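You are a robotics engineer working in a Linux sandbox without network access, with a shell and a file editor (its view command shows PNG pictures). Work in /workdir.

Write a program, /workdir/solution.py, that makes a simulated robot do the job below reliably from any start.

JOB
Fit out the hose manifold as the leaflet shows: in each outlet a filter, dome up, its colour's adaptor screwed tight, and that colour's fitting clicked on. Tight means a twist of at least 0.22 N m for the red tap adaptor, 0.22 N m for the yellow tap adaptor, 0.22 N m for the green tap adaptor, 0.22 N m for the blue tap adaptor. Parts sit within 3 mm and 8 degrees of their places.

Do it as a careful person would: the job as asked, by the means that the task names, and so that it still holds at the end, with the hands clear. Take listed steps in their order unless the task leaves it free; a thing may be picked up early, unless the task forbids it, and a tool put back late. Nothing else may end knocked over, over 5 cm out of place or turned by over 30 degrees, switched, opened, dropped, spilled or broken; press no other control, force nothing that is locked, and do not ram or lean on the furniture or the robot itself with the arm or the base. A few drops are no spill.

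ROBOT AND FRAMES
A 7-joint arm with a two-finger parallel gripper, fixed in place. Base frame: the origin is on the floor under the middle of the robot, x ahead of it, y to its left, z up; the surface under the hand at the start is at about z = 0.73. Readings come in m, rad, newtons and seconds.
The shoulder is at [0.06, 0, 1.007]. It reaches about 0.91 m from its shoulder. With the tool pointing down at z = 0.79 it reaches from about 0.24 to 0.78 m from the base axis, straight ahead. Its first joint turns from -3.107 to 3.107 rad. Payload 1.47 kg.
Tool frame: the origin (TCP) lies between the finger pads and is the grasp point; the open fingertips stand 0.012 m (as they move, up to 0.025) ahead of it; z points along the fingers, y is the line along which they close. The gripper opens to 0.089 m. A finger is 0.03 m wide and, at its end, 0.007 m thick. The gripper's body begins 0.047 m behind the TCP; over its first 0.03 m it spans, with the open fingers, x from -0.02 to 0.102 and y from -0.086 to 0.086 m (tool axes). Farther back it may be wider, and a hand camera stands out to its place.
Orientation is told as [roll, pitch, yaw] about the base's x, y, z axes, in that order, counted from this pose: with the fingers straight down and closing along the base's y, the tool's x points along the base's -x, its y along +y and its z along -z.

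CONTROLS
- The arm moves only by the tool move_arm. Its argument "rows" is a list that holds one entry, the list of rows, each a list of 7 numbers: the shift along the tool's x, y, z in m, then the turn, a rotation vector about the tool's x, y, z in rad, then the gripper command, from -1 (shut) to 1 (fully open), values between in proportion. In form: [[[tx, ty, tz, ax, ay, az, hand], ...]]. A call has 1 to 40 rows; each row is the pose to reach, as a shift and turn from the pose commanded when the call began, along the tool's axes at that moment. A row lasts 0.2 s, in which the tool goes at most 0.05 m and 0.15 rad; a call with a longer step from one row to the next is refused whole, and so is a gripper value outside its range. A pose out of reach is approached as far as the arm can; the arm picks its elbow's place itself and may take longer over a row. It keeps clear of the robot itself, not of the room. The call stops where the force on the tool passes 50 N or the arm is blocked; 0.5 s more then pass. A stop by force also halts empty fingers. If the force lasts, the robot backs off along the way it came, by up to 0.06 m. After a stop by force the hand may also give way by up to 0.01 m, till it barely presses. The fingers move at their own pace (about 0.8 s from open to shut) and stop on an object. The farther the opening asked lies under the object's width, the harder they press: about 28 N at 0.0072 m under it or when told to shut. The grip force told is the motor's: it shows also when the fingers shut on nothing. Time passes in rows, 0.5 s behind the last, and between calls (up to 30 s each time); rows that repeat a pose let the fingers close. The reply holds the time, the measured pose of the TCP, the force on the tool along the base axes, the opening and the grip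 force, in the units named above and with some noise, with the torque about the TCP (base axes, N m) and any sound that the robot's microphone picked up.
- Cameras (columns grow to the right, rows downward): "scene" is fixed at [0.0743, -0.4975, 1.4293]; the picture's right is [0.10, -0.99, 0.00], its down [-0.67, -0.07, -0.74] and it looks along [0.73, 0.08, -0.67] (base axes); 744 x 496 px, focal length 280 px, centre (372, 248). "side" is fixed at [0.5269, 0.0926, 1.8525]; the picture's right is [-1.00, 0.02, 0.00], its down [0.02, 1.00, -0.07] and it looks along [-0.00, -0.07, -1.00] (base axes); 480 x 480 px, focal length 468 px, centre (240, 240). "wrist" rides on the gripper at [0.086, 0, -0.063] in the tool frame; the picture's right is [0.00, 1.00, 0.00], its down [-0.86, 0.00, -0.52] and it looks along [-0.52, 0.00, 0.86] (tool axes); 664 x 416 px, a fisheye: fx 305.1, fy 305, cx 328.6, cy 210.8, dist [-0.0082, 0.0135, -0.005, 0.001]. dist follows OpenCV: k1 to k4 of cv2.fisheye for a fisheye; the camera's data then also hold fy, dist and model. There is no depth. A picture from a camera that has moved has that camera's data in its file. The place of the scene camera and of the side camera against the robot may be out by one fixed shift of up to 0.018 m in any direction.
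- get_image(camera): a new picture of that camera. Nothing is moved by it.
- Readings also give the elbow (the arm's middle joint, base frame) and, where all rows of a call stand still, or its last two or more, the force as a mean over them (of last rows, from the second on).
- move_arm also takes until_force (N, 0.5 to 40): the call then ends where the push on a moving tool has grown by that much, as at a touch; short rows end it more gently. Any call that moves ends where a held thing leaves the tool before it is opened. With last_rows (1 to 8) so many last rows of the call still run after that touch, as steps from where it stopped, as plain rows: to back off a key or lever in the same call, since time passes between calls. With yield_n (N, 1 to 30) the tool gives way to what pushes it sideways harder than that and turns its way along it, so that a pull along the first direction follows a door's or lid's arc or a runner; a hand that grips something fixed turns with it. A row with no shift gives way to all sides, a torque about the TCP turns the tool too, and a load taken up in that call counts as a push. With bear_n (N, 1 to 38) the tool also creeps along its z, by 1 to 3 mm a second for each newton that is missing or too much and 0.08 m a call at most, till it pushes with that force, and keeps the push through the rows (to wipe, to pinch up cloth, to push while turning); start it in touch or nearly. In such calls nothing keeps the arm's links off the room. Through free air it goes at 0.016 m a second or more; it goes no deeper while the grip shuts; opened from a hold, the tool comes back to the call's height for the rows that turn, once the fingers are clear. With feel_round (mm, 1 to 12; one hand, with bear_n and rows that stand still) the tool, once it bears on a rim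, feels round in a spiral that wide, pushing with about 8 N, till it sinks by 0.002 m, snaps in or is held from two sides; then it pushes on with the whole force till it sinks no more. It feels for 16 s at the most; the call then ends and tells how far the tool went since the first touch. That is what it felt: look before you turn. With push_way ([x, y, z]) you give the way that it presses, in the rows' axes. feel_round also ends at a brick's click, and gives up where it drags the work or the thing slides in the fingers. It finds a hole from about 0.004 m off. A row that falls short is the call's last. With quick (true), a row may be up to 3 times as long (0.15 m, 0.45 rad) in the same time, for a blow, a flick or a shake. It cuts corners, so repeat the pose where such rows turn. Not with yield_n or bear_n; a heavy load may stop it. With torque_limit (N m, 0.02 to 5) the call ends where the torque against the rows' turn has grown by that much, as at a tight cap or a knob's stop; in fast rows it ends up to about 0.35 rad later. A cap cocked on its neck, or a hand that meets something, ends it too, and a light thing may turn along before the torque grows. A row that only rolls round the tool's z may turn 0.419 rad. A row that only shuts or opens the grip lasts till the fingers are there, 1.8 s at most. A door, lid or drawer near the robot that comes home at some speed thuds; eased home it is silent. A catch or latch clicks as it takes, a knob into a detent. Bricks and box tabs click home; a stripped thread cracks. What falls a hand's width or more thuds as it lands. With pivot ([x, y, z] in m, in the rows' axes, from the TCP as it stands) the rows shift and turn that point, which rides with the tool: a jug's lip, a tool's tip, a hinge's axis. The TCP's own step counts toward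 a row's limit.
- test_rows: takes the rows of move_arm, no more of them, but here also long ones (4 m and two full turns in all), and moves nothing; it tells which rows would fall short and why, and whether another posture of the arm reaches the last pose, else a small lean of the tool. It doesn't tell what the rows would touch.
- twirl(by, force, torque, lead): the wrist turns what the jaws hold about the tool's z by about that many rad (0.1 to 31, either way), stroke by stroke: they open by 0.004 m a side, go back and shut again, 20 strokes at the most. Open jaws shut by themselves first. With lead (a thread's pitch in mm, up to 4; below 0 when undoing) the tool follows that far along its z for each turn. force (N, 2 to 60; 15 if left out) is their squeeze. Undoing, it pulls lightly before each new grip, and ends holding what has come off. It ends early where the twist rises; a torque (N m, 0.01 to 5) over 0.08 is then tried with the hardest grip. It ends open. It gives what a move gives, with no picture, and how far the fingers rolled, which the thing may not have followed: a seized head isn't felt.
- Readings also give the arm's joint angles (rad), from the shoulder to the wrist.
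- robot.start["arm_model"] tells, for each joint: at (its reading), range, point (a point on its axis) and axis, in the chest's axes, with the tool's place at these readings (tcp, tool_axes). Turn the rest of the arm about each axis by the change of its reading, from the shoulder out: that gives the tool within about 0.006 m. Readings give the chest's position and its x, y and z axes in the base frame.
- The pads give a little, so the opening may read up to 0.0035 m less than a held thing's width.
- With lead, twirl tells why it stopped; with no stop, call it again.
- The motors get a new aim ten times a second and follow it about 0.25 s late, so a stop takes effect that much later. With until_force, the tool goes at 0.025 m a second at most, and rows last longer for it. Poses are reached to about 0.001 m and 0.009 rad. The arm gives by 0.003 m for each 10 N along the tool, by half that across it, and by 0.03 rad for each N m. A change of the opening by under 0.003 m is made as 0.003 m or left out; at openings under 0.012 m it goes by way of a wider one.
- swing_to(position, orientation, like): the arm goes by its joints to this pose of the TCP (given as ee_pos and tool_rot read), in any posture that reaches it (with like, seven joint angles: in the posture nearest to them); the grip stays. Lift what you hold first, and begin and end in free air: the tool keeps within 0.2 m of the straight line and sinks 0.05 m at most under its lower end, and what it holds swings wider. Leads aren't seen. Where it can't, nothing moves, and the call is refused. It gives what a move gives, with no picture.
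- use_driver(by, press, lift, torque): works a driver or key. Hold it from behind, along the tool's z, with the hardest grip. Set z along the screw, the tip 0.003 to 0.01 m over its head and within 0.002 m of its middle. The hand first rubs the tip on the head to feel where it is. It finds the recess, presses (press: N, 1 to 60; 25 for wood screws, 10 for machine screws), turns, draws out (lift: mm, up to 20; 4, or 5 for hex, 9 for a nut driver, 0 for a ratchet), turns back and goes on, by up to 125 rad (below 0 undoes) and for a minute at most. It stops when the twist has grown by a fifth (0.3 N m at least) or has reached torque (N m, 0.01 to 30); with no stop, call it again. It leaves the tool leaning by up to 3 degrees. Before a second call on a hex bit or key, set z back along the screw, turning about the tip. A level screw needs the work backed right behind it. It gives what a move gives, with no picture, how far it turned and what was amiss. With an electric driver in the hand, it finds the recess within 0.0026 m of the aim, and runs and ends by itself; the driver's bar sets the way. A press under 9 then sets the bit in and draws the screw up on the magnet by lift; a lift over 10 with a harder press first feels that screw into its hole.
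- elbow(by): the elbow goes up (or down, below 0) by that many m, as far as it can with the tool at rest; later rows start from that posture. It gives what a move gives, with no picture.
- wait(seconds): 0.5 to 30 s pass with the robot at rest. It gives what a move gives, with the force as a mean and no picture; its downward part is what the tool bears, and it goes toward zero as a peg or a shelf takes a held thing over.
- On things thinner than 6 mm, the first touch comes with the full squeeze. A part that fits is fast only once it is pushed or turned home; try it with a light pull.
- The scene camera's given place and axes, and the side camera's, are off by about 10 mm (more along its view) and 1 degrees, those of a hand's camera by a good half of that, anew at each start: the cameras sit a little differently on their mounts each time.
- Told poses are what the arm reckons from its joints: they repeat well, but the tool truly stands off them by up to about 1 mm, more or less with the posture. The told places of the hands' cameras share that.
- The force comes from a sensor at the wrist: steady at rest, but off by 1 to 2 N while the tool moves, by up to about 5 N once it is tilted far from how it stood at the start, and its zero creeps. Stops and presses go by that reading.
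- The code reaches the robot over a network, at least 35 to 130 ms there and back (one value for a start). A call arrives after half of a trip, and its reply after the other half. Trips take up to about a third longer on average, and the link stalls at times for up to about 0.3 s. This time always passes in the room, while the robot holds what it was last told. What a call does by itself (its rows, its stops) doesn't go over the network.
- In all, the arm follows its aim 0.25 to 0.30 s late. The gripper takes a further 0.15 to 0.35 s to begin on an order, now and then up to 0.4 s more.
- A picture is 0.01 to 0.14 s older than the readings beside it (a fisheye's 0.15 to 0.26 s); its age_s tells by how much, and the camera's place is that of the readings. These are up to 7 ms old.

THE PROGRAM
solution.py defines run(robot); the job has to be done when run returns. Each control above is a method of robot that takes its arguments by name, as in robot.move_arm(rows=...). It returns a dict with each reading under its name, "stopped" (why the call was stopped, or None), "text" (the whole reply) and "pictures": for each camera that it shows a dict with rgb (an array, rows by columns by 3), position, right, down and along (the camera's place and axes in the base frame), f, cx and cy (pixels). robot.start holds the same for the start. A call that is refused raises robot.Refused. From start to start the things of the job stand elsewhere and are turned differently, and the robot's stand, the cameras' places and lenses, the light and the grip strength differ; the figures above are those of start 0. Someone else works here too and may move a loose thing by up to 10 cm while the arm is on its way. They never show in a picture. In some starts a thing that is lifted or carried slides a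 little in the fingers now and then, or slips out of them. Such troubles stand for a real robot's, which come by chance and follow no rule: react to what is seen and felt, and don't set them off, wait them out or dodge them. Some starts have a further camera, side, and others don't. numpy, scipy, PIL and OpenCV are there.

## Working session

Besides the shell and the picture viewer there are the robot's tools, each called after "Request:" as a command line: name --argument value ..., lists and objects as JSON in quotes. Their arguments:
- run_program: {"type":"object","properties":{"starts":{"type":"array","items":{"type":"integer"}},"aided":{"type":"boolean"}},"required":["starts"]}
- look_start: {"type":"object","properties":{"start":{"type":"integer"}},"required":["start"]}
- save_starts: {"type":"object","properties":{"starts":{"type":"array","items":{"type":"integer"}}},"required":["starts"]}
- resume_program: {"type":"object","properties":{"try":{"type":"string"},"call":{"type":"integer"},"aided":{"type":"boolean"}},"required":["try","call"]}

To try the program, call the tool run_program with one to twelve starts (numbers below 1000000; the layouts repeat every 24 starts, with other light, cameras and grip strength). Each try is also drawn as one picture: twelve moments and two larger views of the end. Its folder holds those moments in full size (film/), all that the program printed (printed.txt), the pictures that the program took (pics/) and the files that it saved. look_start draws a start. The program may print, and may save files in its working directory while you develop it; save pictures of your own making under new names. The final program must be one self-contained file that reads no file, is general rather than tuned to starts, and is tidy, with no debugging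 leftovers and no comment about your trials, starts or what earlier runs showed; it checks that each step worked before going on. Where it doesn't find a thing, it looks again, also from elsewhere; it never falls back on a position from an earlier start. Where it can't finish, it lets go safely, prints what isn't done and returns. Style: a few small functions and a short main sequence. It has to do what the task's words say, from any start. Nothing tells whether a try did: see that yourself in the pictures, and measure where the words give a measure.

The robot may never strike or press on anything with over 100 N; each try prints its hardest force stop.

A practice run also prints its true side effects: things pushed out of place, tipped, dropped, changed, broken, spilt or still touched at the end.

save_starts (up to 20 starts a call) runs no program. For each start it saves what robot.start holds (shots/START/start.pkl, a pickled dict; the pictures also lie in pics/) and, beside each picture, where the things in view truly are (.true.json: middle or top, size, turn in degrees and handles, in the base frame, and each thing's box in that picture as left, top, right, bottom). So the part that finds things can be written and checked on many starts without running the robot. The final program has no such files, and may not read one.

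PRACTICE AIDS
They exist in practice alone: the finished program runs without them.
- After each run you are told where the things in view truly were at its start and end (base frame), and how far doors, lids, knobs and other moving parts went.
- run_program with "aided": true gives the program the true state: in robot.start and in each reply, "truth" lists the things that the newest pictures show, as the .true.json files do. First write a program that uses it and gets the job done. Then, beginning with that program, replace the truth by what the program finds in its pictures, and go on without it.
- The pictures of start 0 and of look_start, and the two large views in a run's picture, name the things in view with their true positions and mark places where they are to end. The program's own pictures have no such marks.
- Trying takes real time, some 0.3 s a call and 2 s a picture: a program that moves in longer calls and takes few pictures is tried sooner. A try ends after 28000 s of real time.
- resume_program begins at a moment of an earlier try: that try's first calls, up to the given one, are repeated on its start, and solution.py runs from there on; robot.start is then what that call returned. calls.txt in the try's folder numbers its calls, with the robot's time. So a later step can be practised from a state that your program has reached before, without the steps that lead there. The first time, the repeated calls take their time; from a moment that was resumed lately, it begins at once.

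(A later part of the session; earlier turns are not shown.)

```bash
cd /workdir && cat src/e_job.py
```

```text
# ---------------------------------------------------------------- getting about and looking

def travel(arm, scene, goal):
    """Swings to the posture by the lowest way that keeps clear of everything."""
    for height in (0, 0.03, 0.06, 0.1, 0.15, 0.22):
        stops = np.array([arm.q, goal])
        if height:
            p, R = arm.model.forward(stops)[:2]
            raised = arm.model.solve(p + height * (UP - 0.4 * unit(p * [1, 1, 0])), R, near=stops)[0]
            stops = np.vstack([stops[0], raised, stops[1]])
        q = np.vstack([np.linspace(a, b, 40) for a, b in zip(stops, stops[1:])])
        room = scene.hand_room(*arm.model.forward(q)[:2], arm.opening, held=arm.held, headroom=0.04)
        room = np.minimum(room, scene.clearance(*arm.model.arm_spheres(q)))
        if room.min() > min(0.015, room[0], room[-1]) - 0.002:
            for stop in stops[1:]:
                expect_free(arm.swing(stop))
            return
    raise Trouble("no free way there")


def expect_free(stopped):
    if stopped:
        raise Trouble(f"a move was stopped: {stopped}")


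def views_of(arm, scene, place, distance, stances, count, apart=0.0):
    """Pictures of the place from the first few stances (heading, lean, roll) that are free and differ enough."""
    R = np.array([tool_axes(*stance) for stance in stances])
    sights = R @ CAMERA_SIGHT
    p = place - distance * sights - R @ CAMERA_AT
    q, usable = arm.model.solve(p, R)
    usable &= scene.hand_room(p, R, FULL_OPENING, held=arm.held, headroom=0.04) > 0.008
    usable &= scene.clearance(*arm.model.arm_spheres(q)) > 0.008
    views = []
    while usable.any() and len(views) < count:
        k = usable.argmax()
        if arm.held is None and arm.asked < FULL_OPENING:
            arm.grip(FULL_OPENING)
        travel(arm, scene, q[k])
        views.append(arm.look())
        usable &= angle_between(sights, sights[k]) >= apart
        usable[k] = False
    return views


def first_sight(arm):
    """The scene as it looks from high over the table, before the camera is calibrated."""
    views = []
    for heading, x, y in ((-0.5, 0.52, -0.05), (0.5, 0.52, 0.15), (0.3, 0.4, 0.25), (-0.3, 0.4, -0.1), (0, 0.42, 0.05)):
        R = tool_axes(heading, 0.6 if x > 0.5 else 0.35)
        expect_free(arm.swing(arm.model.solve([x, y, 1.17] - R @ CAMERA_AT, R)[0][0]))
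        views.append(arm.look())
        board = find_board(views, TABLE_Z + BOARD_SIZE[2]) if len(views) > 1 else None
        if board is not None:
            balance_colours(views, board)
            manifold = find_manifold(views, board.p[2])
            if manifold is not None:
                return Scene(board, manifold, far_side(board), board.p[1] + np.array([-0.55, 0.55])), views
    raise Trouble("the board and the manifold were not found")


def calibrate(arm, scene):
    """Finds the camera's true mount from pictures of the manifold taken from all round."""
    ring = [(0, 0.4, 0), (0, 0, 0), (1.57, 0.2, 0.2), (2.4, 0.45, 0.2), (3.14, 0.6, 0), (-2.4, 0.45, -0.2), (-1.57, 0.2, -0.2)]
    sightings = []
    for turn, distance in ((0.0, 0.22), (0.5, 0.25), (-0.5, 0.28)):
        stances = np.array(ring) + [bearing(-scene.manifold.R[:, 1]) + turn, 0, 0]
        views = views_of(arm, scene, scene.manifold.world([0, -0.015, 0.04]), distance, stances, len(ring))
        sightings += [(view, seen) for view in views for seen in [sight_manifold(scene.manifold, view)] if seen]
        if len(sightings) >= 5:
            manifold, misfit = solve_mount(sightings, scene.board.p[2])
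            if misfit < 0.6:
                scene.manifold = manifold
                return
            sightings = []
    raise Trouble("the hand camera could not be calibrated")


def sweep(arm, scene, shift=0.0):
    """Pictures of the whole board and the table round it."""
    views = []
    for dx, dy, lean in [(0.03, dy, 0.62) for dy in (-0.33, -0.11, 0.11, 0.33)] + [(-0.15, dy, 0.45) for dy in (0.28, 0, -0.28)]:
        stances = [(shift * 4 + turn, lean, 0) for turn in (0, 0.4, -0.4)]
        views += views_of(arm, scene, scene.board.p + [dx, dy + shift, 0], 0.35, stances, 1)
    return views


def set_up(arm):
    scene, first_views = first_sight(arm)
    calibrate(arm, scene)
    views = sweep(arm, scene)
    scene.board = find_board(first_views + views, scene.board.p[2]) or scene.board
    balance_colours(views, scene.board)
    scene.leaflet, scene.ends = find_leaflet(views, scene.board), find_table_ends(first_views + views, scene.board)
    scene.parts = find_parts(scene, views)
    return scene


def inspect(arm, scene, part):
    """Looks closely at the part and corrects the scene; gives what is really there, or None."""
    stances = [(bearing(part.p) + turn, lean, roll) for turn in (0, 0.6, -0.6, 1.3, -1.3)
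               for lean, roll in ((0.5, 0.28), (0.5, -0.28), (0.15, 0), (0.8, 0.25), (0.8, -0.25), (0.5, 0))]
    views = views_of(arm, scene, part.p, 0.19, stances, 2, 0.4) or views_of(arm, scene, part.p, 0.28, stances, 2, 0.4)
    scene.parts.remove(part)
    if not views:
        return None
    score, seen = recognise(scene, views, part.colour, part.p)
    if score < 0.48:
        return None
    seen.score = score
    scene.parts = [seen] + [other for other in scene.parts if np.linalg.norm(other.p - seen.p) > 0.02]
    return seen


def steepest(views, place):
    """The two pictures that show the place most nearly from above."""
    around = place + circle(0.03, 0.0, 6)[0]
    return sorted(views, key=lambda view: -view.shows(around, 0.006).mean() * unit(view.eye.p - place)[2])[:2]


def find_parts(scene, views):
    """All loose parts that the pictures show, the clearest first."""
    xs, ys = np.arange(0.24, 0.98, 0.003), np.arange(scene.ends[0] + 0.04, scene.ends[1] - 0.04, 0.003)
    spots = colour_spots(views, xs, ys, scene.board.p[2] + 0.008, [scene.manifold, scene.leaflet])
    found = [recognise(scene, steepest(views, place), colour, place) for colour, place in spots]
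    parts = []
    for score, part in sorted(found, key=lambda item: -item[0]):
        if score > 0.35 and all(np.linalg.norm(part.p - other.p) > 0.02 for other in parts):
            part.score = score
            parts.append(part)
    return parts


def locate(arm, scene, kind, colour):
    """A loose part of that kind, freshly seen from close by; the table is searched again if need be."""
    for shift in (None, 0.0, 0.08, -0.08):
        if shift is not None:
            scene.parts = find_parts(scene, sweep(arm, scene, shift))
        for part in sorted(scene.parts, key=lambda part: (part.kind is not kind, np.linalg.norm(part.p[:2]))):
            if part.colour == colour and part in scene.parts:
                seen = inspect(arm, scene, part)
                if seen is not None and seen.kind is kind:
                    return seen
    raise Trouble(f"the {Part(kind, colour, UP, UP)} was not found")


def track_manifold(scene, views):
    """Corrects the manifold's place by these pictures; tells whether they show it there."""
    old = scene.manifold
    seen = Manifold(old.p, old.R, old.fitted)
    found = refine(seen, views, [0.003, 0.003, 0.0005, 0.002, 0.002, 0.02], reaches=(6, 4, 2, 2)) > 0.5
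    scene.manifold = seen if found else old
    return found


def relocate_manifold(arm, scene):
    for distance in (0.3, 0.38):
        stances = [(bearing(scene.manifold.p) + turn, lean, 0) for turn, lean in ((0, 0.5), (1.2, 0.3), (-1.2, 0.3), (0, 0.2))]
        views = views_of(arm, scene, scene.manifold.p, distance, stances, 3)
        seen = find_manifold(views, scene.board.p[2])
        if seen is not None:
            seen.fitted = scene.manifold.fitted
            if refine(seen, views, [0.005] * 3 + [0.03] * 3) > 0.5:
                scene.manifold = seen
                return
    raise Trouble("the manifold was not found again")


# ---------------------------------------------------------------- handling

def lower(arm, p, R, slow=0.007):
    """Lines up over the pose and goes down till something is touched; tells how far above the pose that was."""
    expect_free(arm.move(np.r_[p[:2], arm.p[2]], R, step=0.012))
    if not arm.move(p + slow * UP, step=0.005, until_force=5):
        arm.move(p - 0.006 * UP, step=0.001, until_force=3)
    return arm.p[2] - p[2]


def close_on(arm, width, squeeze):
    arm.grip(max(0.0, width - squeeze))
    if not arm.gripping or abs(arm.opening - width + 0.0005) > 0.0035:
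        raise Trouble(f"the fingers stopped at {arm.opening:.4f} instead of {width:.4f}")


def pick(arm, scene, part, grasp):
    travel(arm, scene, grasp.q)
    arm.grip(grasp.opening)
    view, seen = arm.look(), part.at(part.p, part.axis)
    share = refine(seen, [view], [0.002, 0.002, 1e-6, 1e-3, 1e-3, 0.03], reaches=(5, 3, 2))
    log('pick', part, (seen.p - part.p) * 1000, round(share, 2), round(likeness(seen, [view], [scene.manifold]), 2), view.index)
    if likeness(seen, [view], [scene.manifold]) + share < 0.8:
        raise Trouble(f"the {part} has moved")
    p = grasp.p + seen.p - part.p
    expect_free(arm.move(p + 0.04 * grasp.way, grasp.R))
    expect_free(arm.move(p, grasp.R, step=0.005, until_force=6))
    close_on(arm, grip_width(part.kind), 0.0055 if part.kind is FILTER else 0.012)
    held = seen.seen_from(arm.tool)
    arm.held = held.at(held.p * [1, 0, 1], held.axis * [1, 0, 1])
    scene.parts.remove(part)
    expect_free(arm.move(arm.p + HOVER * grasp.way, step=0.015))


def sight_held(arm, view):
    """Corrects where the held part sits in the fingers; tells how far it has turned in them."""
    if not arm.gripping:
        raise Trouble(f"the {arm.held} was lost")

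    def rated(part, play):
        share = refine(part, [view], [0.003, 0.001, 0.002, 0.01, play, 0.01], view.tool.R, reaches=(7, 4, 2, 2))
        return share + (0 if part.kind is FILTER else 2 * likeness(part, [view], [])), part

    expected = arm.held.carried_by(view.tool)
    score, part = rated(expected.at(expected.p, expected.axis), 0.005)
    trials = [expected.at(expected.p + view.tool.R @ [x, 0, z], rot(turn * view.tool.R[:, 1]) @ expected.axis)
              for x, z, turn in grid([-0.006, 0, 0.006], [-0.004, 0.004, 0.012], np.linspace(-0.75, 0.75, 7))]
    if expected.kind is not FILTER:
        patch = Patch(view, expected.colour, expected.p, 0.003)
        trials = sorted(trials, key=lambda trial: -patch.match(trial)[0])[:4]
    else:
        trials = trials[3::7]
    other_score, other = max((rated(trial, 0.2) for trial in trials), key=lambda result: result[0])
    log('held', arm.held, arm.held.p, arm.held.axis, *[f'| {s:.2f} {(x.seen_from(view.tool).p - arm.held.p) * 1000} {angle_between(x.axis, expected.axis):.2f}' for s, x in ((score, part), (other_score, other))], view.index)
    part = other if other_score > score + 0.08 else part
    arm.held = part.seen_from(view.tool)
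    return angle_between(part.axis, expected.axis)


def let_go(arm, opening):
    arm.grip(opening)
    arm.held = None
    expect_free(arm.move(arm.p + HOVER * UP, step=0.015))


def put_down(arm, scene, landing):
    travel(arm, scene, landing.q)
    sight_held(arm, arm.look())
    opening = grip_width(arm.held.kind) + 0.021
    R = turn_onto(landing.R @ arm.held.axis, landing.part.axis) @ landing.R
    p = landing.part.p - R @ arm.held.p
    if scene.hand_room(p, R, opening) < -0.003:
        R, p = landing.R, landing.part.p - landing.R @ arm.held.p
    log('put', lower(arm, p, R))
    scene.parts.insert(0, arm.held.carried_by(arm.tool))
    let_go(arm, opening)


def relay(arm, scene, part):
    """Moves the part to a free spot, standing it up if that can be done in one go."""
    grasp, landing = plan_move(scene, arm.model, part)
    log('relay', part, part.p, part.axis, 'tool z', grasp.R[:, 2], '->', landing.part.p, landing.part.axis, landing.R[:, 2])
    pick(arm, scene, part, grasp)
    put_down(arm, scene, landing)


def fetch(arm, scene, kind, colour):
    """Takes up a part of that kind from straight above."""
    for _ in range(6):
        part = locate(arm, scene, kind, colour)
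        grasp = top_grasp(scene, arm.model, part)
        if grasp is not None:
            return pick(arm, scene, part, grasp)
        relay(arm, scene, part)
    raise Trouble(f"the {part} would not stand up")


def slide_manifold(arm, scene, target):
    manifold = scene.manifold
    along = bearing(manifold.R[:, 0])
    turn = rotvec(target.R @ yawed(along).T)[2]
    heading = min((along, along + np.pi), key=lambda h: -np.cos(h + turn / 2 - bearing(manifold.p)))
    R, middle = tool_axes(heading), UP * (0.024 + fingertip(BAR_WIDTH))
    arm.grip(BAR_WIDTH + 0.025)
    travel(arm, scene, arm.model.solve(manifold.world(middle) + HOVER * UP, R)[0][0])
    if not track_manifold(scene, [arm.look()]):
        raise Trouble("the manifold has moved")
    expect_free(arm.move(scene.manifold.world(middle), R, step=0.005, until_force=8))
    close_on(arm, BAR_WIDTH, 0.012)
    stopped = arm.move(target.world(middle), yawed(turn) @ R, step=0.006, turn=0.04)
    scene.manifold = Manifold(arm.p - middle, yawed(rotvec(arm.R @ R.T)[2] + along), manifold.fitted)
    let_go(arm, BAR_WIDTH + 0.025)
    expect_free(stopped)
    relocate_manifold(arm, scene)


def steady_manifold(arm, scene):
    """Slides the manifold wholly onto the board, where pressing on it won't tip it."""
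    for _ in range(6):
        target, in_the_way = plan_slide(scene)
        if target is None:
            return
        log('slide', scene.manifold.p, bearing(scene.manifold.R[:, 0]), target.p, bearing(target.R[:, 0]), [str(p) for p in in_the_way])
        if in_the_way:
            scene.reserved = [target]
            part = inspect(arm, scene, in_the_way[0])
            if part is not None:
                relay(arm, scene, part)
            scene.reserved = []
        else:
            slide_manifold(arm, scene, target)
    raise Trouble("the manifold would not go onto the board")


def recover(arm, scene):
    """Empties and frees the hand after a step went wrong."""
    scene.reserved = []
    if arm.held is None or not arm.gripping:
        arm.held = None
        arm.grip(min(FULL_OPENING, arm.opening + 0.012))
    arm.move(np.r_[arm.p[:2], max(arm.p[2], scene.board.p[2] + 0.15)], step=0.005, until_force=12)
    if arm.held is not None:
        sight_held(arm, arm.look())
        put_down(arm, scene, plan_landing(scene, arm.model, arm.held, arm.tool))
    relocate_manifold(arm, scene)
```

```bash
cd /workdir && cat src/f_fit.py && cat dev_hook.py && cat dev.py && cat ed.py && cat build.sh
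```

```text
# ---------------------------------------------------------------- fitting

THREAD_PITCH, THREAD_DEPTH = 0.0018, 0.006
TWIST = 0.3
PUSH = 36.0


def stance_over(arm, scene, colour, p):
    """The hand's axes and posture for working at p on that outlet, with the manifold across the picture."""
    manifold, turns = scene.manifold, np.radians(np.arange(-180, 180, 15))
    R = tool_axes(bearing(-manifold.R[:, 1]) + turns)
    q, cost = workable(scene, arm.model, np.tile(p + 0.012 * UP, (len(R), 1)), R, UP, 0.055, rise=0.03)
    best = np.argmin(cost + 0.6 * np.abs(np.sin(turns)) - 0.1 * np.cos(turns))
    if not np.isfinite(cost[best]):
        raise Trouble(f"no room to work on the {colour} outlet")
    return R[best], q[best]


def place_in_outlet(arm, scene, colour):
    """Lowers the held part into its outlet till it touches; tells how far short of home that is."""
    home = scene.manifold.home(arm.held.kind, colour)
    R, q = stance_over(arm, scene, colour, home.carried_by(scene.manifold).p + UP * arm.held.p[2])
    travel(arm, scene, q)
    view = arm.look()
    if sight_held(arm, view) > 0.08:
        raise Trouble(f"the {arm.held} has turned in the fingers")
    if not track_manifold(scene, [view]):
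        raise Trouble("the manifold has moved")
    short = lower(arm, home.carried_by(scene.manifold).p - R @ arm.held.p, R, slow=0.013)
    log('short', short)
    return short


def check_seat(arm, scene, kind, colour):
    """Looks whether the part sits at its place, and if so enters it there."""
    home = scene.manifold.home(kind, colour)
    place = home.carried_by(scene.manifold).p
    stances = [(bearing(-scene.manifold.R[:, 1]) + turn, lean, 0) for lean in (0.35, 0.0) for turn in (0, np.pi, 0.8, -0.8)]
    stances.sort(key=lambda stance: np.cos(stance[0] - bearing(place)) < -0.6)
    views = views_of(arm, scene, place, 0.19, stances, 2, 0.3)
    track_manifold(scene, views)
    seen = home.carried_by(scene.manifold)
    share = refine(seen, views, [0.002] * 3 + [0.05] * 3, reaches=(7, 4, 2, 2), screens=[scene.manifold])
    seen = seen.seen_from(scene.manifold)
    log('seat', seen, (seen.p - home.p) * 1000, seen.axis, round(share, 2), views[0].index)
    if share < 0.45 or np.linalg.norm(seen.p - home.p) > 0.003 or angle_between(seen.axis, UP) > np.radians(8):
        raise Trouble(f"the {seen} is not at its place in the {colour} outlet")
    scene.manifold.fitted.append(home)


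def drop_filter(arm, scene, colour):
    if place_in_outlet(arm, scene, colour) > RIM_Z - SEAT_Z - 0.0025:
        raise Trouble("the filter caught on the outlet's rim")
    let_go(arm, 0.034)


def screw_adaptor(arm, scene, colour):
    short = place_in_outlet(arm, scene, colour)
    if short > THREAD_DEPTH + 0.002:
        raise Trouble("the adaptor caught on the outlet's rim")
    arm.held, turned, stopped = None, 0.0, None
    while not stopped and turned < 50:
        reply = arm.call("twirl", by=18, force=20, torque=TWIST, lead=THREAD_PITCH * 1000)
        turned, stopped = turned + reply["fingers rolled"], reply["stopped"]
        log('twirl', turned, stopped)
    let_go(arm, 0.056)
    if "torque asked" not in str(stopped):
        raise Trouble(f"the {colour} adaptor did not get tight")


def press(arm):
    """Pushes straight down, harder and harder, till there is a snap; then eases off."""
    arm.heard, steps, force = "", [], np.zeros(3)
    while not arm.heard and force[2] < PUSH and len(steps) < 14:
        steps.append(np.r_[np.r_[0.0003 * force[:2], -0.003] @ arm.R, 0, 0, 0])
        expect_free(arm.rows([steps[-1]] * 3))
        force = np.array(arm.reply["mean force"])
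        log('press', force, arm.heard)
    arm.rows(-np.cumsum(steps[::-1], 0))


def holds_fast(arm):
    """Whether the gripped part resists a light pull."""
    height = arm.p[2]
    arm.rows([[0, 0, -0.003, 0, 0, 0]] * 4)
    pull, given = -arm.reply["mean force"][2], arm.p[2] - height
    log('pull', pull, given)
    arm.rows([[0, 0, 0.003, 0, 0, 0]] * 2)
    return pull > 2 and given < 0.0015


def click_fitting(arm, scene, colour):
    kind = arm.held.kind
    if place_in_outlet(arm, scene, colour) > 0.008:
        raise Trouble(f"the {arm.held} caught on the adaptor")
    grip, R, foot = arm.p, arm.R, arm.held.carried_by(arm.tool).foot
    shoulder, opening = (0.031, 0.0185) if kind is REDUCER else (kind.length, 0.01)
    top = foot + UP * (shoulder + fingertip(opening))
    for _ in range(3):
        let_go(arm, grip_width(kind) + 0.02)
        arm.grip(opening)
        log('top', lower(arm, top, R))
        press(arm)
        expect_free(arm.move(grip + HOVER * UP, R, step=0.015))
        arm.grip(grip_width(kind) + 0.02)
        expect_free(arm.move(grip, R, step=0.005, until_force=6))
        close_on(arm, grip_width(kind), 0.012)
        if holds_fast(arm):
            return let_go(arm, grip_width(kind) + 0.02)
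    raise Trouble(f"the {colour} {kind.name} would not click on")


def fit(arm, scene, kind, colour):
    """Fits one part; what goes wrong on the way is put right and tried again."""
    insert = drop_filter if kind is FILTER else screw_adaptor if kind is ADAPTOR else click_fitting
    for attempt in range(8):
        try:
            if attempt:
                recover(arm, scene)
            steady_manifold(arm, scene)
            fetch(arm, scene, kind, scene.manifold.home(kind, colour).colour)
            insert(arm, scene, colour)
            return check_seat(arm, scene, kind, colour)
        except Trouble as trouble:
            print(f"{colour} outlet, {kind.name}: {trouble}")
            log('TROUBLE', trouble)
    raise Trouble("it was tried eight times")


def withdraw(arm):
    """Leaves the hand open and clear above the table."""
    if arm.held is not None and arm.gripping:
        arm.move(arm.p - 0.2 * UP, step=0.005, until_force=3)
    arm.grip(FULL_OPENING if arm.opening > 0.07 else arm.opening + 0.015)
    arm.move(np.r_[0.85 * arm.p[:2], TABLE_Z + 0.3] if arm.p[2] > TABLE_Z + 0.15 else arm.p + 0.12 * UP, until_force=15)


def run(robot):
    arm = Arm(robot)
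    to_do = [(kind or FITTING[colour], colour) for kind in (FILTER, ADAPTOR, None) for colour in COLOURS]
    try:
        scene = set_up(arm)
        while to_do:
            checkpoint(str(12 - len(to_do)), arm, scene)
            fit(arm, scene, *to_do[0])
            to_do.pop(0)
        print("All four outlets are fitted out.")
    except Trouble as trouble:
        print(f"Stopped, as {trouble}. Not done:", ", ".join(f"{kind.name} ({colour} outlet)" for kind, colour in to_do))
    withdraw(arm)


# ---- dev only
import pickle as _pk, time as _time
np.set_printoptions(precision=4, suppress=True, linewidth=160)
_look = Arm.look
_count = [0]
def _logged_look(self):
    v = _look(self)
    _pk.dump(dict(told=(v.told.p, v.told.R), tool=(v.tool.p, v.tool.R), opening=v.opening, mount=v.mount.copy(), balance=v.balance.copy(), q=self.q,
                  jpg=cv2.imencode('.png', v.rgb)[1], focal=v.focal, centre=v.centre, bend=v.bend, t=self.reply['t'], truth=self.reply.get('truth')), open(f'view{_count[0]:03d}.pkl', 'wb'))
    v.index = _count[0]
    _count[0] += 1
    return v
Arm.look = _logged_look

import io as _io
_KINDS = {k.name: k for k in (FILTER, ADAPTOR, COUPLER, REDUCER, END_STOP)}
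def _enc(o):
    if isinstance(o, Kind): return ('kind', o.name)
    if isinstance(o, (Body, Scene)): return ('obj', type(o).__name__, {k: _enc(v) for k, v in o.__dict__.items()})
    if isinstance(o, list): return ('list', [_enc(x) for x in o])
    return ('raw', o)
def _dec(e):
    if e[0] == 'kind': return _KINDS[e[1]]
    if e[0] == 'list': return [_dec(x) for x in e[1]]
    if e[0] == 'raw': return e[1]
    o = object.__new__(globals()[e[1]]); o.__dict__.update({k: _dec(v) for k, v in e[2].items()}); return o
_calls = [0]
_call = Arm.call
_log = open('log.txt', 'w')
def log(*a): print(*a, file=_log, flush=True)
def _logged_call(self, control, **a):
    _calls[0] += 1
    r = _call(self, control, **a)
    if control != 'wait':
        extra = {k: v for k, v in a.items() if k not in ('rows', 'position', 'orientation', 'like')}
        log(_calls[0] + _count[0], control, len(a['rows'][0]) if 'rows' in a else '', extra or '', 't', r['t'], np.array(r['ee_pos']), 'w', r['gripper_width'], 'F', np.array(r['ft_force']).round(1), 'g', r['finger_force'], r['stopped'] or '', r.get('heard', ''))
    return r
Arm.call = _logged_call
def checkpoint(name, arm, scene):
    _pk.dump((arm.mount, arm.balance, arm.asked, _enc(arm.held), _enc(scene)), open(f'cp_{name}.pkl', 'wb'))
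    log('CHECKPOINT', name, 'call', _calls[0] + _count[0])
def restore(arm, path):
    m, b, arm.asked, h, s = _pk.load(open(path, 'rb')); arm.mount[:] = m; arm.balance[:] = b; arm.held = _dec(h)
    return _dec(s)
from lib import *
import pickle,glob,json,time,re
from vis import sheet
np.set_printoptions(precision=4, suppress=True, linewidth=160)
def load_views(run,mount=None,only=None):
    out=[]; bal=np.ones(3,'float32')
    for f in sorted(glob.glob(f'runs/{run}/view*.pkl')):
        if only is not None and int(f[-7:-4]) not in only: continue
        d=pickle.load(open(f,'rb')); p,R=d['told']
        pic=dict(position=p,right=R[:,0],down=R[:,1],along=R[:,2],f=d['focal'][0],fy=d['focal'][1],cx=d['centre'][0]+.5,cy=d['centre'][1]+.5,dist=d['bend'][:4][::-1],rgb=cv2.imdecode(d['jpg'],1))
        v=View(pic,d['mount'] if mount is None else mount,d.get('balance',bal),Body(*d['tool']),d['opening']); v.d=d; out.append(v)
    return out
def truth(s):
    th={}
    for f in glob.glob(f'shots/{s}/pics/*.true.json'):
        for t in json.load(open(f))['things']: th[(t['name'],tuple(t['centre']))]=t
    return list(th.values())
def draw(v,bodies=(),k=2,g=1.4,crop=None):
    im=cv2.resize(np.clip(v.rgb[...,::-1]*float(g),0,255).astype('uint8'),None,fx=k,fy=k,interpolation=cv2.INTER_CUBIC)
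    for b in bodies:
        P=b.world(b.outline(b.local(v.eye.p))[0]); P=P[v.shows(P)]
        for u in v.project(P): cv2.circle(im,tuple(np.round((u+.5)*k-.5).astype(int)),1 if k>1.6 else 0,(255,0,255),-1)
    if crop is not None:
        c=(v.project(crop[0])+.5)*k; im=cv2.getRectSubPix(im,(crop[1],crop[1]),(float(c[0]),float(c[1])))
    return im
_KINDS = {k.name: k for k in (FILTER, ADAPTOR, COUPLER, REDUCER, END_STOP)}
def dec(e):
    if e[0] == 'kind': return _KINDS[e[1]]
    if e[0] == 'list': return [dec(x) for x in e[1]]
    if e[0] == 'raw': return e[1]
    o = object.__new__(globals()[e[1]]); o.__dict__.update({k: dec(v) for k, v in e[2].items()}); return o
def cp(run,name): return dec(pickle.load(open(f'runs/{run}/cp_{name}.pkl','rb'))[4])
def model(s): return Kinematics(pickle.load(open(f'shots/{s}/start.pkl','rb')))
def sub(f,a,b,n=1):
    s=open(f).read(); assert a in s,(f,a); open(f,'w').write(s.replace(a,b) if n==0 else s.replace(a,b,n))
def between(f,a,b,new):
    s=open(f).read(); i=s.index(a); j=s.index(b,i) if b else len(s); open(f,'w').write(s[:i]+new+s[j:])
def add(f,new): open(f,'a').write(new)
A,B,C,D,E,F='src/a_shapes.py','src/b_arm.py','src/c_vision.py','src/d_plan.py','src/e_job.py','src/f_fit.py'
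#!/bin/bash
cd /workdir; cat src/[a-g]_*.py > lib.py; cat lib.py $@ > solution.py
```

```bash
cd /workdir && cat src/c_vision.py
```

```text
# ---------------------------------------------------------------- pictures

# hue from, hue to (degrees) and least saturation, once the board is balanced to its own colour
HUES = {"red": (-25, 14, 0.33), "yellow": (37, 65, 0.56), "green": (80, 170, 0.22), "blue": (190, 255, 0.33)}
BOARD_RGB = np.array([1.0, 0.8, 0.57])


class View:
    """A picture of the hand camera. All share its mount (a shift and turn off the told place) and colour balance."""

    def __init__(self, picture, mount, balance, tool, opening):
        self.mount, self.balance, self.tool, self.opening = mount, balance, tool, opening
        self.told = Body(picture["position"], rot(rotvec(np.c_[picture["right"], picture["down"], picture["along"]])))
        self.focal = np.array([picture["f"], picture["fy"]])
        self.centre = np.array([picture["cx"], picture["cy"]]) - 0.5
        self.bend = np.r_[np.asarray(picture["dist"])[::-1], 1.0]
        self.rgb = picture["rgb"]
        self.size = np.array(self.rgb.shape[1::-1])

    @property
    def eye(self):
        return Body(self.told.world(self.mount[:3]), self.told.R @ rot(self.mount[3:]))

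    def project(self, points):
        x = self.eye.local(points)
        off_axis = np.arctan2(np.hypot(x[..., 0], x[..., 1]), x[..., 2])[..., None]
        return unit(x[..., :2]) * off_axis * np.polyval(self.bend, off_axis ** 2) * self.focal + self.centre

    def rays(self, pixels):
        x = (pixels - self.centre) / self.focal
        off_axis = bent = np.linalg.norm(x, axis=-1, keepdims=True)
        for _ in range(3):
            off_axis = bent / np.polyval(self.bend, off_axis ** 2)
        return np.concatenate([unit(x) * np.sin(off_axis), np.cos(off_axis)], -1) @ self.eye.R.T

    def on_level(self, pixels, z):
        rays = self.rays(pixels)
        return self.eye.p + rays * (z - self.eye.p[2]) / np.minimum(rays[..., 2:], -1e-3)

    def shows(self, points, margin=0.001):
        """Which points are inside the picture and not behind a finger."""
        pixels = self.project(points)
        seen = np.all((pixels > 6) & (pixels < self.size - [7, 40]), -1)
        seen &= np.linalg.norm((pixels - self.centre) / self.focal, axis=-1) < 1.0
        eye, tip, face = self.tool.local(self.eye.p), fingertip(self.opening), self.opening / 2
        way = self.tool.local(points) - eye + 1e-9
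        for low, high in (([-0.015, face, tip - 0.02], [0.015, face + 0.008, tip]),
                          ([-0.015, face, tip - 0.05], [0.015, face + 0.016, tip - 0.015]),
                          ([-0.018, face, -0.1], [0.018, face + 0.045, tip - 0.043])):
            for mirror in (np.ones(3), np.array([1, -1, 1])):
                a, b = ((np.array(low) - margin) * mirror - eye) / way, ((np.array(high) + margin) * mirror - eye) / way
                seen &= np.minimum(a, b).max(-1) > np.minimum(np.maximum(a, b).min(-1), 0.97)
        return seen

    def hsv(self):
        hsv = cv2.cvtColor(cv2.GaussianBlur(self.rgb * self.balance / 255, (0, 0), 0.7), cv2.COLOR_RGB2HSV)
        hsv[..., 0] = (hsv[..., 0] + 60) % 360 - 60
        return hsv

    def masks(self):
        """For each colour, and for grey and black, which pixels show it."""
        hue, saturation, value = cv2.split(self.hsv())
        masks = {colour: (hue > low) & (hue < high) & (saturation > least) & (value > 0.06)
                 for colour, (low, high, least) in HUES.items()}
        plain = ~masks["green"] & ~masks["blue"] & ~masks["red"]
        around = cv2.medianBlur((200 * value).astype(np.uint8), 81) / 200
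        masks["black"] = plain & (saturation < 0.4) & (value < 0.62 * around)
        masks["grey"] = plain & ((saturation < 0.25) | (hue > 80)) & (value > 0.5 * around)
        return {colour: mask.astype(np.float32) for colour, mask in masks.items()}

    def free_of(self, screens):
        """The pixels that show none of these bodies."""
        mask = np.ones(self.rgb.shape[:2], np.float32)
        for hull in (hull for screen in screens for hull in screen.hulls()):
            cv2.fillConvexPoly(mask, cv2.convexHull(np.round(self.project(hull)).astype(np.int32)), 0)
        return mask

    def edges(self, pixels, normals, reach):
        """How far along each normal the best edge lies, and how strong it is."""
        image = cv2.GaussianBlur(self.rgb.astype(np.float32), (0, 0), 0.6)
        image = 1.6 * image - image.mean(2, keepdims=True)
        t = np.arange(-reach - 1, reach + 1.1, 0.5)
        lines = pixels[:, None] + normals[:, None] * t[:, None]
        across = (normals[:, ::-1] * [-1, 1])[:, None]
        profiles = sum(sample(image, lines + k * across, cv2.INTER_CUBIC) for k in (-1, 0, 1)) / 3
        slope, t = np.linalg.norm(profiles[:, 2:] - profiles[:, :-2], axis=2), t[2:-2]
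        before, here, after = slope[:, :-2], slope[:, 1:-1], slope[:, 2:]
        peaks = here * (here >= before) * (here >= after)
        best = np.arange(len(pixels)), np.argmax(peaks * np.exp(-0.75 * (t / reach) ** 2), 1)
        finer = (before - after)[best] / np.minimum((before - 2 * here + after)[best], -1e-6)
        return t[best[1]] + 0.25 * np.clip(finer, -2, 2), peaks[best]


def sample(image, pixels, method=cv2.INTER_LINEAR):
    """The image's values at a two-dimensional array of pixels."""
    return cv2.remap(image, pixels.astype(np.float32), None, method)


def blobs(mask, least):
    """Middles and areas of the mask's patches."""
    _, _, stats, middles = cv2.connectedComponentsWithStats(mask.astype(np.uint8))
    areas = stats[1:, cv2.CC_STAT_AREA]
    return middles[1:][areas >= least], areas[areas >= least]


def edge_terms(body, view, reach, screens):
    """Per outline point: how its pixel follows the body's pose, its edge's offset and strength."""
    eye = view.eye.p
    points, tangents = body.outline(body.local(eye))
    points, tangents = body.world(points), tangents @ body.R.T
    seen = view.shows(points)
    for screen in screens:
        seen &= ~screen.hides(screen.local(points), screen.local(eye))
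    if not seen.any():
        return np.zeros((0, 6)), np.zeros(0), np.zeros(0)
    points, tangents = points[seen], tangents[seen]
    pixels = view.project(points)
    normals = unit(view.project(points + 1e-5 * tangents) - pixels)[:, ::-1] * [-1, 1]
    slopes = np.stack([np.sum((view.project(points + 1e-5 * e) - pixels) * normals, 1) for e in np.eye(3)], 1) * 1e5
    return np.hstack([slopes, np.cross(points - body.p, slopes)]), *view.edges(pixels, normals, reach)


def refine(body, views, spread, axes=np.eye(3), reaches=(5, 3, 2, 2), screens=()):
    """Moves the body's outline onto the pictures' edges; tells what share of it then lies on one.

    The spread says how far the pose may be off, as shifts and turns along the given axes.
    """
    basis = np.kron(np.eye(2), axes) * spread
    moved = np.zeros(6)
    for reach in reaches:
        J, offsets, strengths = joined([edge_terms(body, view, reach, screens) for view in views])
        if len(offsets) < 20:
            return 0.0
        J, change = J @ basis, np.zeros(6)
        for scale in (reach, reach / 2, reach / 4, reach / 5):
            weights = np.minimum(strengths / 15, 1) ** 2 / (1 + ((offsets - J @ change) / scale) ** 2) / scale
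            change = np.linalg.solve(J.T * weights @ J + 8 * np.eye(6), J.T * weights @ offsets - 8 * moved)
        moved += change
        body.p, body.R = body.p + (basis @ change)[:3], rot((basis @ change)[3:]) @ body.R
    return np.mean((np.abs(offsets - J @ change) < 0.9) & (strengths > 3))


def top_view(views, values, z, xs, ys, screens=()):
    """Per-pixel values of several pictures, averaged on a level grid; NaN where none shows it."""
    points = grid(xs, ys, [z]).reshape(len(xs), len(ys), 3)
    total, weight = 0.0, 0.0
    for view in views:
        pixels = view.project(points)
        share = view.shows(points, 0.006) * sample(view.free_of(screens), pixels) * unit(view.eye.p - points)[..., 2] ** 8
        value = sample(values(view), pixels).reshape(*share.shape, -1)
        total, weight = total + share[..., None] * value, weight + share[..., None]
    return np.squeeze(total / np.where(weight > 0, weight, np.nan))


# ---------------------------------------------------------------- finding the board and the manifold

def find_board(views, z):
    """The rectangle whose inside is yellower than the table round it."""
    cell = 0.005
    xs, ys = np.arange(0.2, 1.05, cell), np.arange(-0.75, 0.85, cell)
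    hue = top_view(views, lambda view: view.hsv()[..., 0], z, xs, ys)
    hue = np.nan_to_num(np.clip(hue - np.nanmedian(hue), -7, 7)).astype(np.float32)
    offsets = np.arange(-90, 91) * cell
    best = None
    for yaw in np.radians(np.arange(0, 180, 1.5)):
        inset = Board(np.zeros(3), yawed(yaw)).inset(grid(offsets, offsets, [0])).reshape(len(offsets), -1)
        inner, outer = (inset > 0) & (inset < 0.03), (inset < 0) & (inset > -0.03)
        contrast = cv2.filter2D(hue, -1, inner / inner.sum() - outer / outer.sum(), borderType=cv2.BORDER_CONSTANT)
        _, score, _, (j, i) = cv2.minMaxLoc(contrast)
        if best is None or score > best[0]:
            best = score, Board([xs[i], ys[j], z], yawed(yaw))
    if best[0] < 2:
        return None
    refine(best[1], views, [0.01, 0.01, 1e-6, 1e-6, 1e-6, 0.02], reaches=(5, 3, 2))
    return best[1]


def balance_colours(views, board):
    points = board.world(grid(np.linspace(-0.36, 0.36, 40), np.linspace(-0.13, 0.13, 15), [0]))
    colours = [sample(view.rgb, view.project(points)[None])[0][view.shows(points, 0.006)] for view in views]
    gains = BOARD_RGB / np.median(np.vstack(colours), 0)
    views[0].balance[:] = gains / gains.mean()


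def find_table_ends(views, board):
    """The y at which the table's wood ends on either side of the board; a wall may stand there."""
    ends = []
    for side in (-1, 1):
        ys = board.p[1] + side * (BOARD_SIZE[0] / 2 + np.arange(0.04, 0.3, 0.005))
        saturation = top_view(views, lambda view: view.hsv()[..., 1], TABLE_Z, board.p[0] + np.linspace(-0.15, 0.15, 31), ys)
        profile = np.median(np.nan_to_num(saturation), 0)
        ends.append(ys[np.argmax(np.r_[profile[:-1] < 0.75 * np.median(profile[:12]), True])])
    return ends


def far_side(board):
    """A stand-in for the leaflet that keeps the hand out of all the room behind the board."""
    return Leaflet([board.p[0] + BOARD_SIZE[1] / 2 + 0.03, board.p[1], TABLE_Z], rot([0, LEAFLET_LEAN, 0]), BOARD_SIZE[0])


def find_leaflet(views, board):
    """The foot edge of the white sheet behind the board."""
    xs = board.p[0] + BOARD_SIZE[1] / 2 + np.arange(-0.03, 0.13, 0.003)
    ys = board.p[1] + np.arange(-0.45, 0.45, 0.003)
    saturation, value = np.moveaxis(top_view(views, lambda view: view.hsv()[..., 1:], TABLE_Z, xs, ys), 2, 0)
    white = (saturation < 0.7 * np.nanpercentile(saturation, 80)) & (value > np.nanpercentile(value, 30))
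    white &= (board.inset(grid(xs, ys, [TABLE_Z])) < -0.005).reshape(white.shape)
    white = cv2.morphologyEx(white.astype(np.uint8), cv2.MORPH_OPEN, np.ones((2, 9)))
    columns = np.flatnonzero(white.any(0))
    x, y = xs[white.argmax(0)[columns]], ys[columns]
    best = np.zeros(len(x), bool)
    for i in range(0, len(x) - 50, 3):
        on_line = np.abs(x - x[i] - (y - y[i]) * (x[i + 50] - x[i]) / (y[i + 50] - y[i])) < 0.005
        best = max(best, on_line, key=np.sum)
    if best.sum() < 90:
        return far_side(board)
    slope, offset = np.polyfit(y[best], x[best], 1)
    middle, width = (y[best].max() + y[best].min()) / 2, max(np.ptp(y[best]), 2 * LEAFLET_SIZE[1] - np.ptp(y[best]))
    return Leaflet([offset + slope * middle - 0.003, middle, TABLE_Z], yawed(-slope) @ rot([0, LEAFLET_LEAN, 0]), width)


def manifold_match(manifold, view, masks, shifts=np.zeros((1, 2))):
    """For each shift in pixels, how well the tags and the bar show their colours."""
    brass = np.maximum(masks["yellow"], (view.rgb.min(2) > 110) & (view.rgb[..., 0] > 215))
    patches = [(masks[c], grid(x + np.linspace(-0.014, 0.014, 5), TAG_Y + np.linspace(-0.007, 0.007, 4), [TAG_Z]))
               for c, x in OUTLET_X.items()]
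    patches.append((brass, grid(np.add.outer([-0.07, 0, 0.07], [-0.01, 0, 0.01]).ravel(), [-0.013, 0, 0.013], [BAR_TOP])))
    score = 0.0
    for mask, points in patches:
        pixels = view.project(manifold.world(points))
        score = score + sample(mask, pixels + shifts[:, None]).mean(1) / len(patches)
    return score


def find_manifold(views, z):
    """The best pose that a pair of patches gives, taken for two of the colour tags."""
    best = 0.55, None, None
    for view in views:
        masks = view.masks()
        spots = {c: view.on_level(blobs(masks[c], 15)[0], z + TAG_Z) for c in ("red", "green", "blue")}
        for first, second in (("red", "blue"), ("red", "green"), ("green", "blue")):
            apart = OUTLET_X[second] - OUTLET_X[first]
            for a, b in ((a, b) for a in spots[first] for b in spots[second]):
                if abs(np.linalg.norm(b - a) / apart - 1) < 0.12:
                    R = yawed(np.arctan2(*(b - a)[1::-1]))
                    manifold = Manifold((a + b) / 2 - R @ [OUTLET_X[first] + apart / 2, TAG_Y, TAG_Z], R)
                    score = manifold_match(manifold, view, masks)[0]
                    if score > best[0]:
                        best = score, manifold, view
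    _, manifold, view = best
    if manifold is not None:
        refine(manifold, [view], [0.01, 0.01, 0.005, 0.03, 0.05, 0.05], manifold.R)
    return manifold


def sight_manifold(manifold, view):
    """The manifold as this one picture shows it, up to some centimetres from its supposed place."""
    shifts = grid(np.arange(-44, 45, 2), np.arange(-44, 45, 2))
    score = manifold_match(manifold, view, view.masks(), shifts)
    middle = manifold.world(UP * TAG_Z)
    shift = shifts[score > score.max() - 0.02].mean(0)
    seen = Manifold(manifold.p + view.on_level(view.project(middle) + shift, middle[2]) - middle, manifold.R, manifold.fitted)
    share = refine(seen, [view], [0.01, 0.01, 0.01, 0.05, 0.05, 0.05], reaches=(9, 6, 4, 3, 2, 2))
    return seen if share > 0.55 else None


def solve_mount(sightings, z):
    """Sets the camera's mount so that the pictures agree on one manifold (at height z, if it is level)."""
    marks = np.vstack([grid(list(OUTLET_X.values()), [0], [SEAT_Z, RIM_Z]),
                       grid(list(OUTLET_X.values()), [TAG_Y - 0.009, TAG_Y + 0.009], [TAG_Z])])
    pixels = [view.project(seen.world(marks)) for view, seen in sightings]
    shown = [view.shows(seen.world(marks)) for view, seen in sightings]
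    mount, first = sightings[0][0].mount, sightings[0][1]

    def posed(x):
        return Manifold(first.p + x[6:9], rot(x[9:]) @ first.R)

    def misfit(x, level):
        mount[:] = x[:6]
        points = posed(x).world(marks)
        errors = [(view.project(points) - seen)[used].ravel() for (view, _), seen, used in zip(sightings, pixels, shown)]
        return np.concatenate(errors + [x[:6] * 30, np.full(20, level * 2000 * (posed(x).p[2] - z))])

    x, level = np.r_[mount, np.zeros(6)], False
    for _ in range(2):
        x = least_squares(misfit, x, loss="soft_l1", f_scale=0.4, x_scale=1e-3, args=(level,)).x
        level = angle_between(posed(x).axis, UP) < 0.02
    return posed(x), np.sqrt(np.mean(misfit(x, False) ** 2))


# ---------------------------------------------------------------- finding the parts

def silhouette(part, view, corner, size):
    """A window of the picture as the part would fill it: 1 for its colour and 2 for grey."""
    window = np.zeros((size, size), np.uint8)
    level = (part.local(view.eye.p) - part.base)[2]
    ring = circle(1.0, 0.0, 16)[0]
    sections = sorted(part.kind.sections, key=lambda s: -max(s[0] - level, level - s[1]))
    points = np.array([[ring * s[2] + UP * s[0], ring * s[3] + UP * s[1]] for s in sections]).reshape(-1, 32, 3)
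    for pixels, section in zip(view.project(part.world(points + part.base)) - corner, sections):
        cv2.fillConvexPoly(window, cv2.convexHull(np.round(pixels * 8).astype(np.int32)), 1 + section[4], shift=3)
    return window


class Patch:
    """The colours that a picture shows round a place, to be matched with parts."""

    def __init__(self, view, colour, place, play, screens=()):
        self.view = view
        scale = view.focal[0] / np.linalg.norm(place - view.eye.p)
        self.size, self.play = int(0.08 * scale), int(play * scale)
        self.rim = np.ones((2 * max(1, round(0.0025 * scale)) + 1,) * 2, np.uint8)
        self.corner = np.round(view.project(place) - self.size / 2)
        span = np.arange(-self.play, self.size + self.play)
        pixels = self.corner + np.stack(np.meshgrid(span, span), -1)
        known = view.shows(view.eye.p + view.rays(pixels) * view.focal[0] / scale, 0.002)
        known = known * sample(view.free_of(screens), pixels)
        masks = view.masks()
        self.grey = sample(masks["grey"], pixels) * known
        self.colour = sample(masks[colour], pixels) * known
        self.known = known

    def match(self, part):
        """How well the part fits at its best shift (1 is perfect), and its middle's pixel then."""
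        window = silhouette(part, self.view, self.corner, self.size)
        solid = np.minimum(window, 1)
        rim = (cv2.dilate(solid, self.rim) - solid).astype(np.float32)
        own = (window == 1).astype(np.float32)
        band = solid - own
        gain = cv2.matchTemplate(self.colour, own - band - rim, cv2.TM_CCORR)
        if band.any():
            gain += cv2.matchTemplate(self.grey, band, cv2.TM_CCORR)
        shown = cv2.matchTemplate(self.known, own + band, cv2.TM_CCORR)
        _, score, _, shift = cv2.minMaxLoc(gain / np.maximum(shown, 0.8 * solid.sum()))
        return score, self.view.project(part.p) + shift - self.play


def meeting_point(views, pixels, z):
    """Where the rays through these pixels meet, leaning to the level z where they say little."""
    A, b = 0.01 * np.outer(UP, UP), 0.01 * UP * z
    for view, pixel in zip(views, pixels):
        ray = view.rays(pixel)
        across = np.eye(3) - np.outer(ray, ray)
        A, b = A + across, b + across @ view.eye.p
    return np.linalg.solve(A, b)


def trial_axes():
    rings = [circle(np.sin(tilt), np.cos(tilt), count)[0] for tilt, count in
             ((0.0, 1), (0.45, 6), (0.95, 12), (np.pi / 2, 20), (2.05, 14), (np.pi, 1))]
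    return np.vstack(rings)


def likeness(part, views, screens):
    return np.mean([Patch(view, part.colour, part.p, 0.002, screens).match(part)[0] for view in views])


def recognise(scene, views, colour, place):
    """The part of that colour near the place, with how well it matches the pictures and rests on the ground."""
    screens = [scene.manifold, scene.leaflet]

    def rated(part, spread, bonus=0.0):
        share = refine(part, views, spread, reaches=(4, 3, 2, 2))
        return 0.65 * likeness(part, views, screens) + 0.35 * share - 20 * scene.gap(part) + bonus, part

    patches = [Patch(view, colour, place, 0.018, screens) for view in views]
    kinds = [FILTER] if colour == "black" else [ADAPTOR, FITTING[colour]]
    trials = []
    for part in (Part(kind, colour, place, axis) for kind in kinds for axis in trial_axes()):
        scores, pixels = zip(*(patch.match(part) for patch in patches))
        part.p = meeting_point(views, pixels, scene.floor(place) + part.depth(part.axis))
        trials.append((np.mean(scores) - 8 * scene.gap(part), part))
    chosen = []
    for _, part in sorted(trials, key=lambda trial: -trial[0])[:30]:
        if len(chosen) < 4 and not any(c.kind is part.kind and c.axis @ part.axis > 0.8 for c in chosen):
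            chosen.append(part)
    results = [rated(part, [0.005] * 3 + [0.25] * 3) for part in chosen + [chosen[0].at(chosen[0].p, -chosen[0].axis)]]
    for part in [part for _, part in results if part.axis[2] > 0.9][:2]:
        standing = part.at([*part.p[:2], scene.floor(part.p) - part.base[2]], UP)
        results.append(rated(standing, [0.005, 0.005] + [1e-6] * 4, bonus=0.06))
    return max(results, key=lambda result: result[0])


def colour_spots(views, xs, ys, z, screens):
    """Colour and place of each patch on the table that could be a part."""
    names = (*COLOURS, "black")
    maps = top_view(views, lambda view: np.dstack([*map(view.masks().get, names)]), z, xs, ys, screens)
    cell = xs[1] - xs[0]
    spots = []
    for k, colour in enumerate(names):
        mask = cv2.morphologyEx((maps[..., k] > 0.35).astype(np.uint8), cv2.MORPH_CLOSE, np.ones((5, 5)))
        for (j, i), area in zip(*blobs(mask, 1e-4 / cell ** 2)):
            if area * cell ** 2 < 0.005:
                spots.append((colour, np.array([xs[0] + i * cell, ys[0] + j * cell, z])))
    return spots
```

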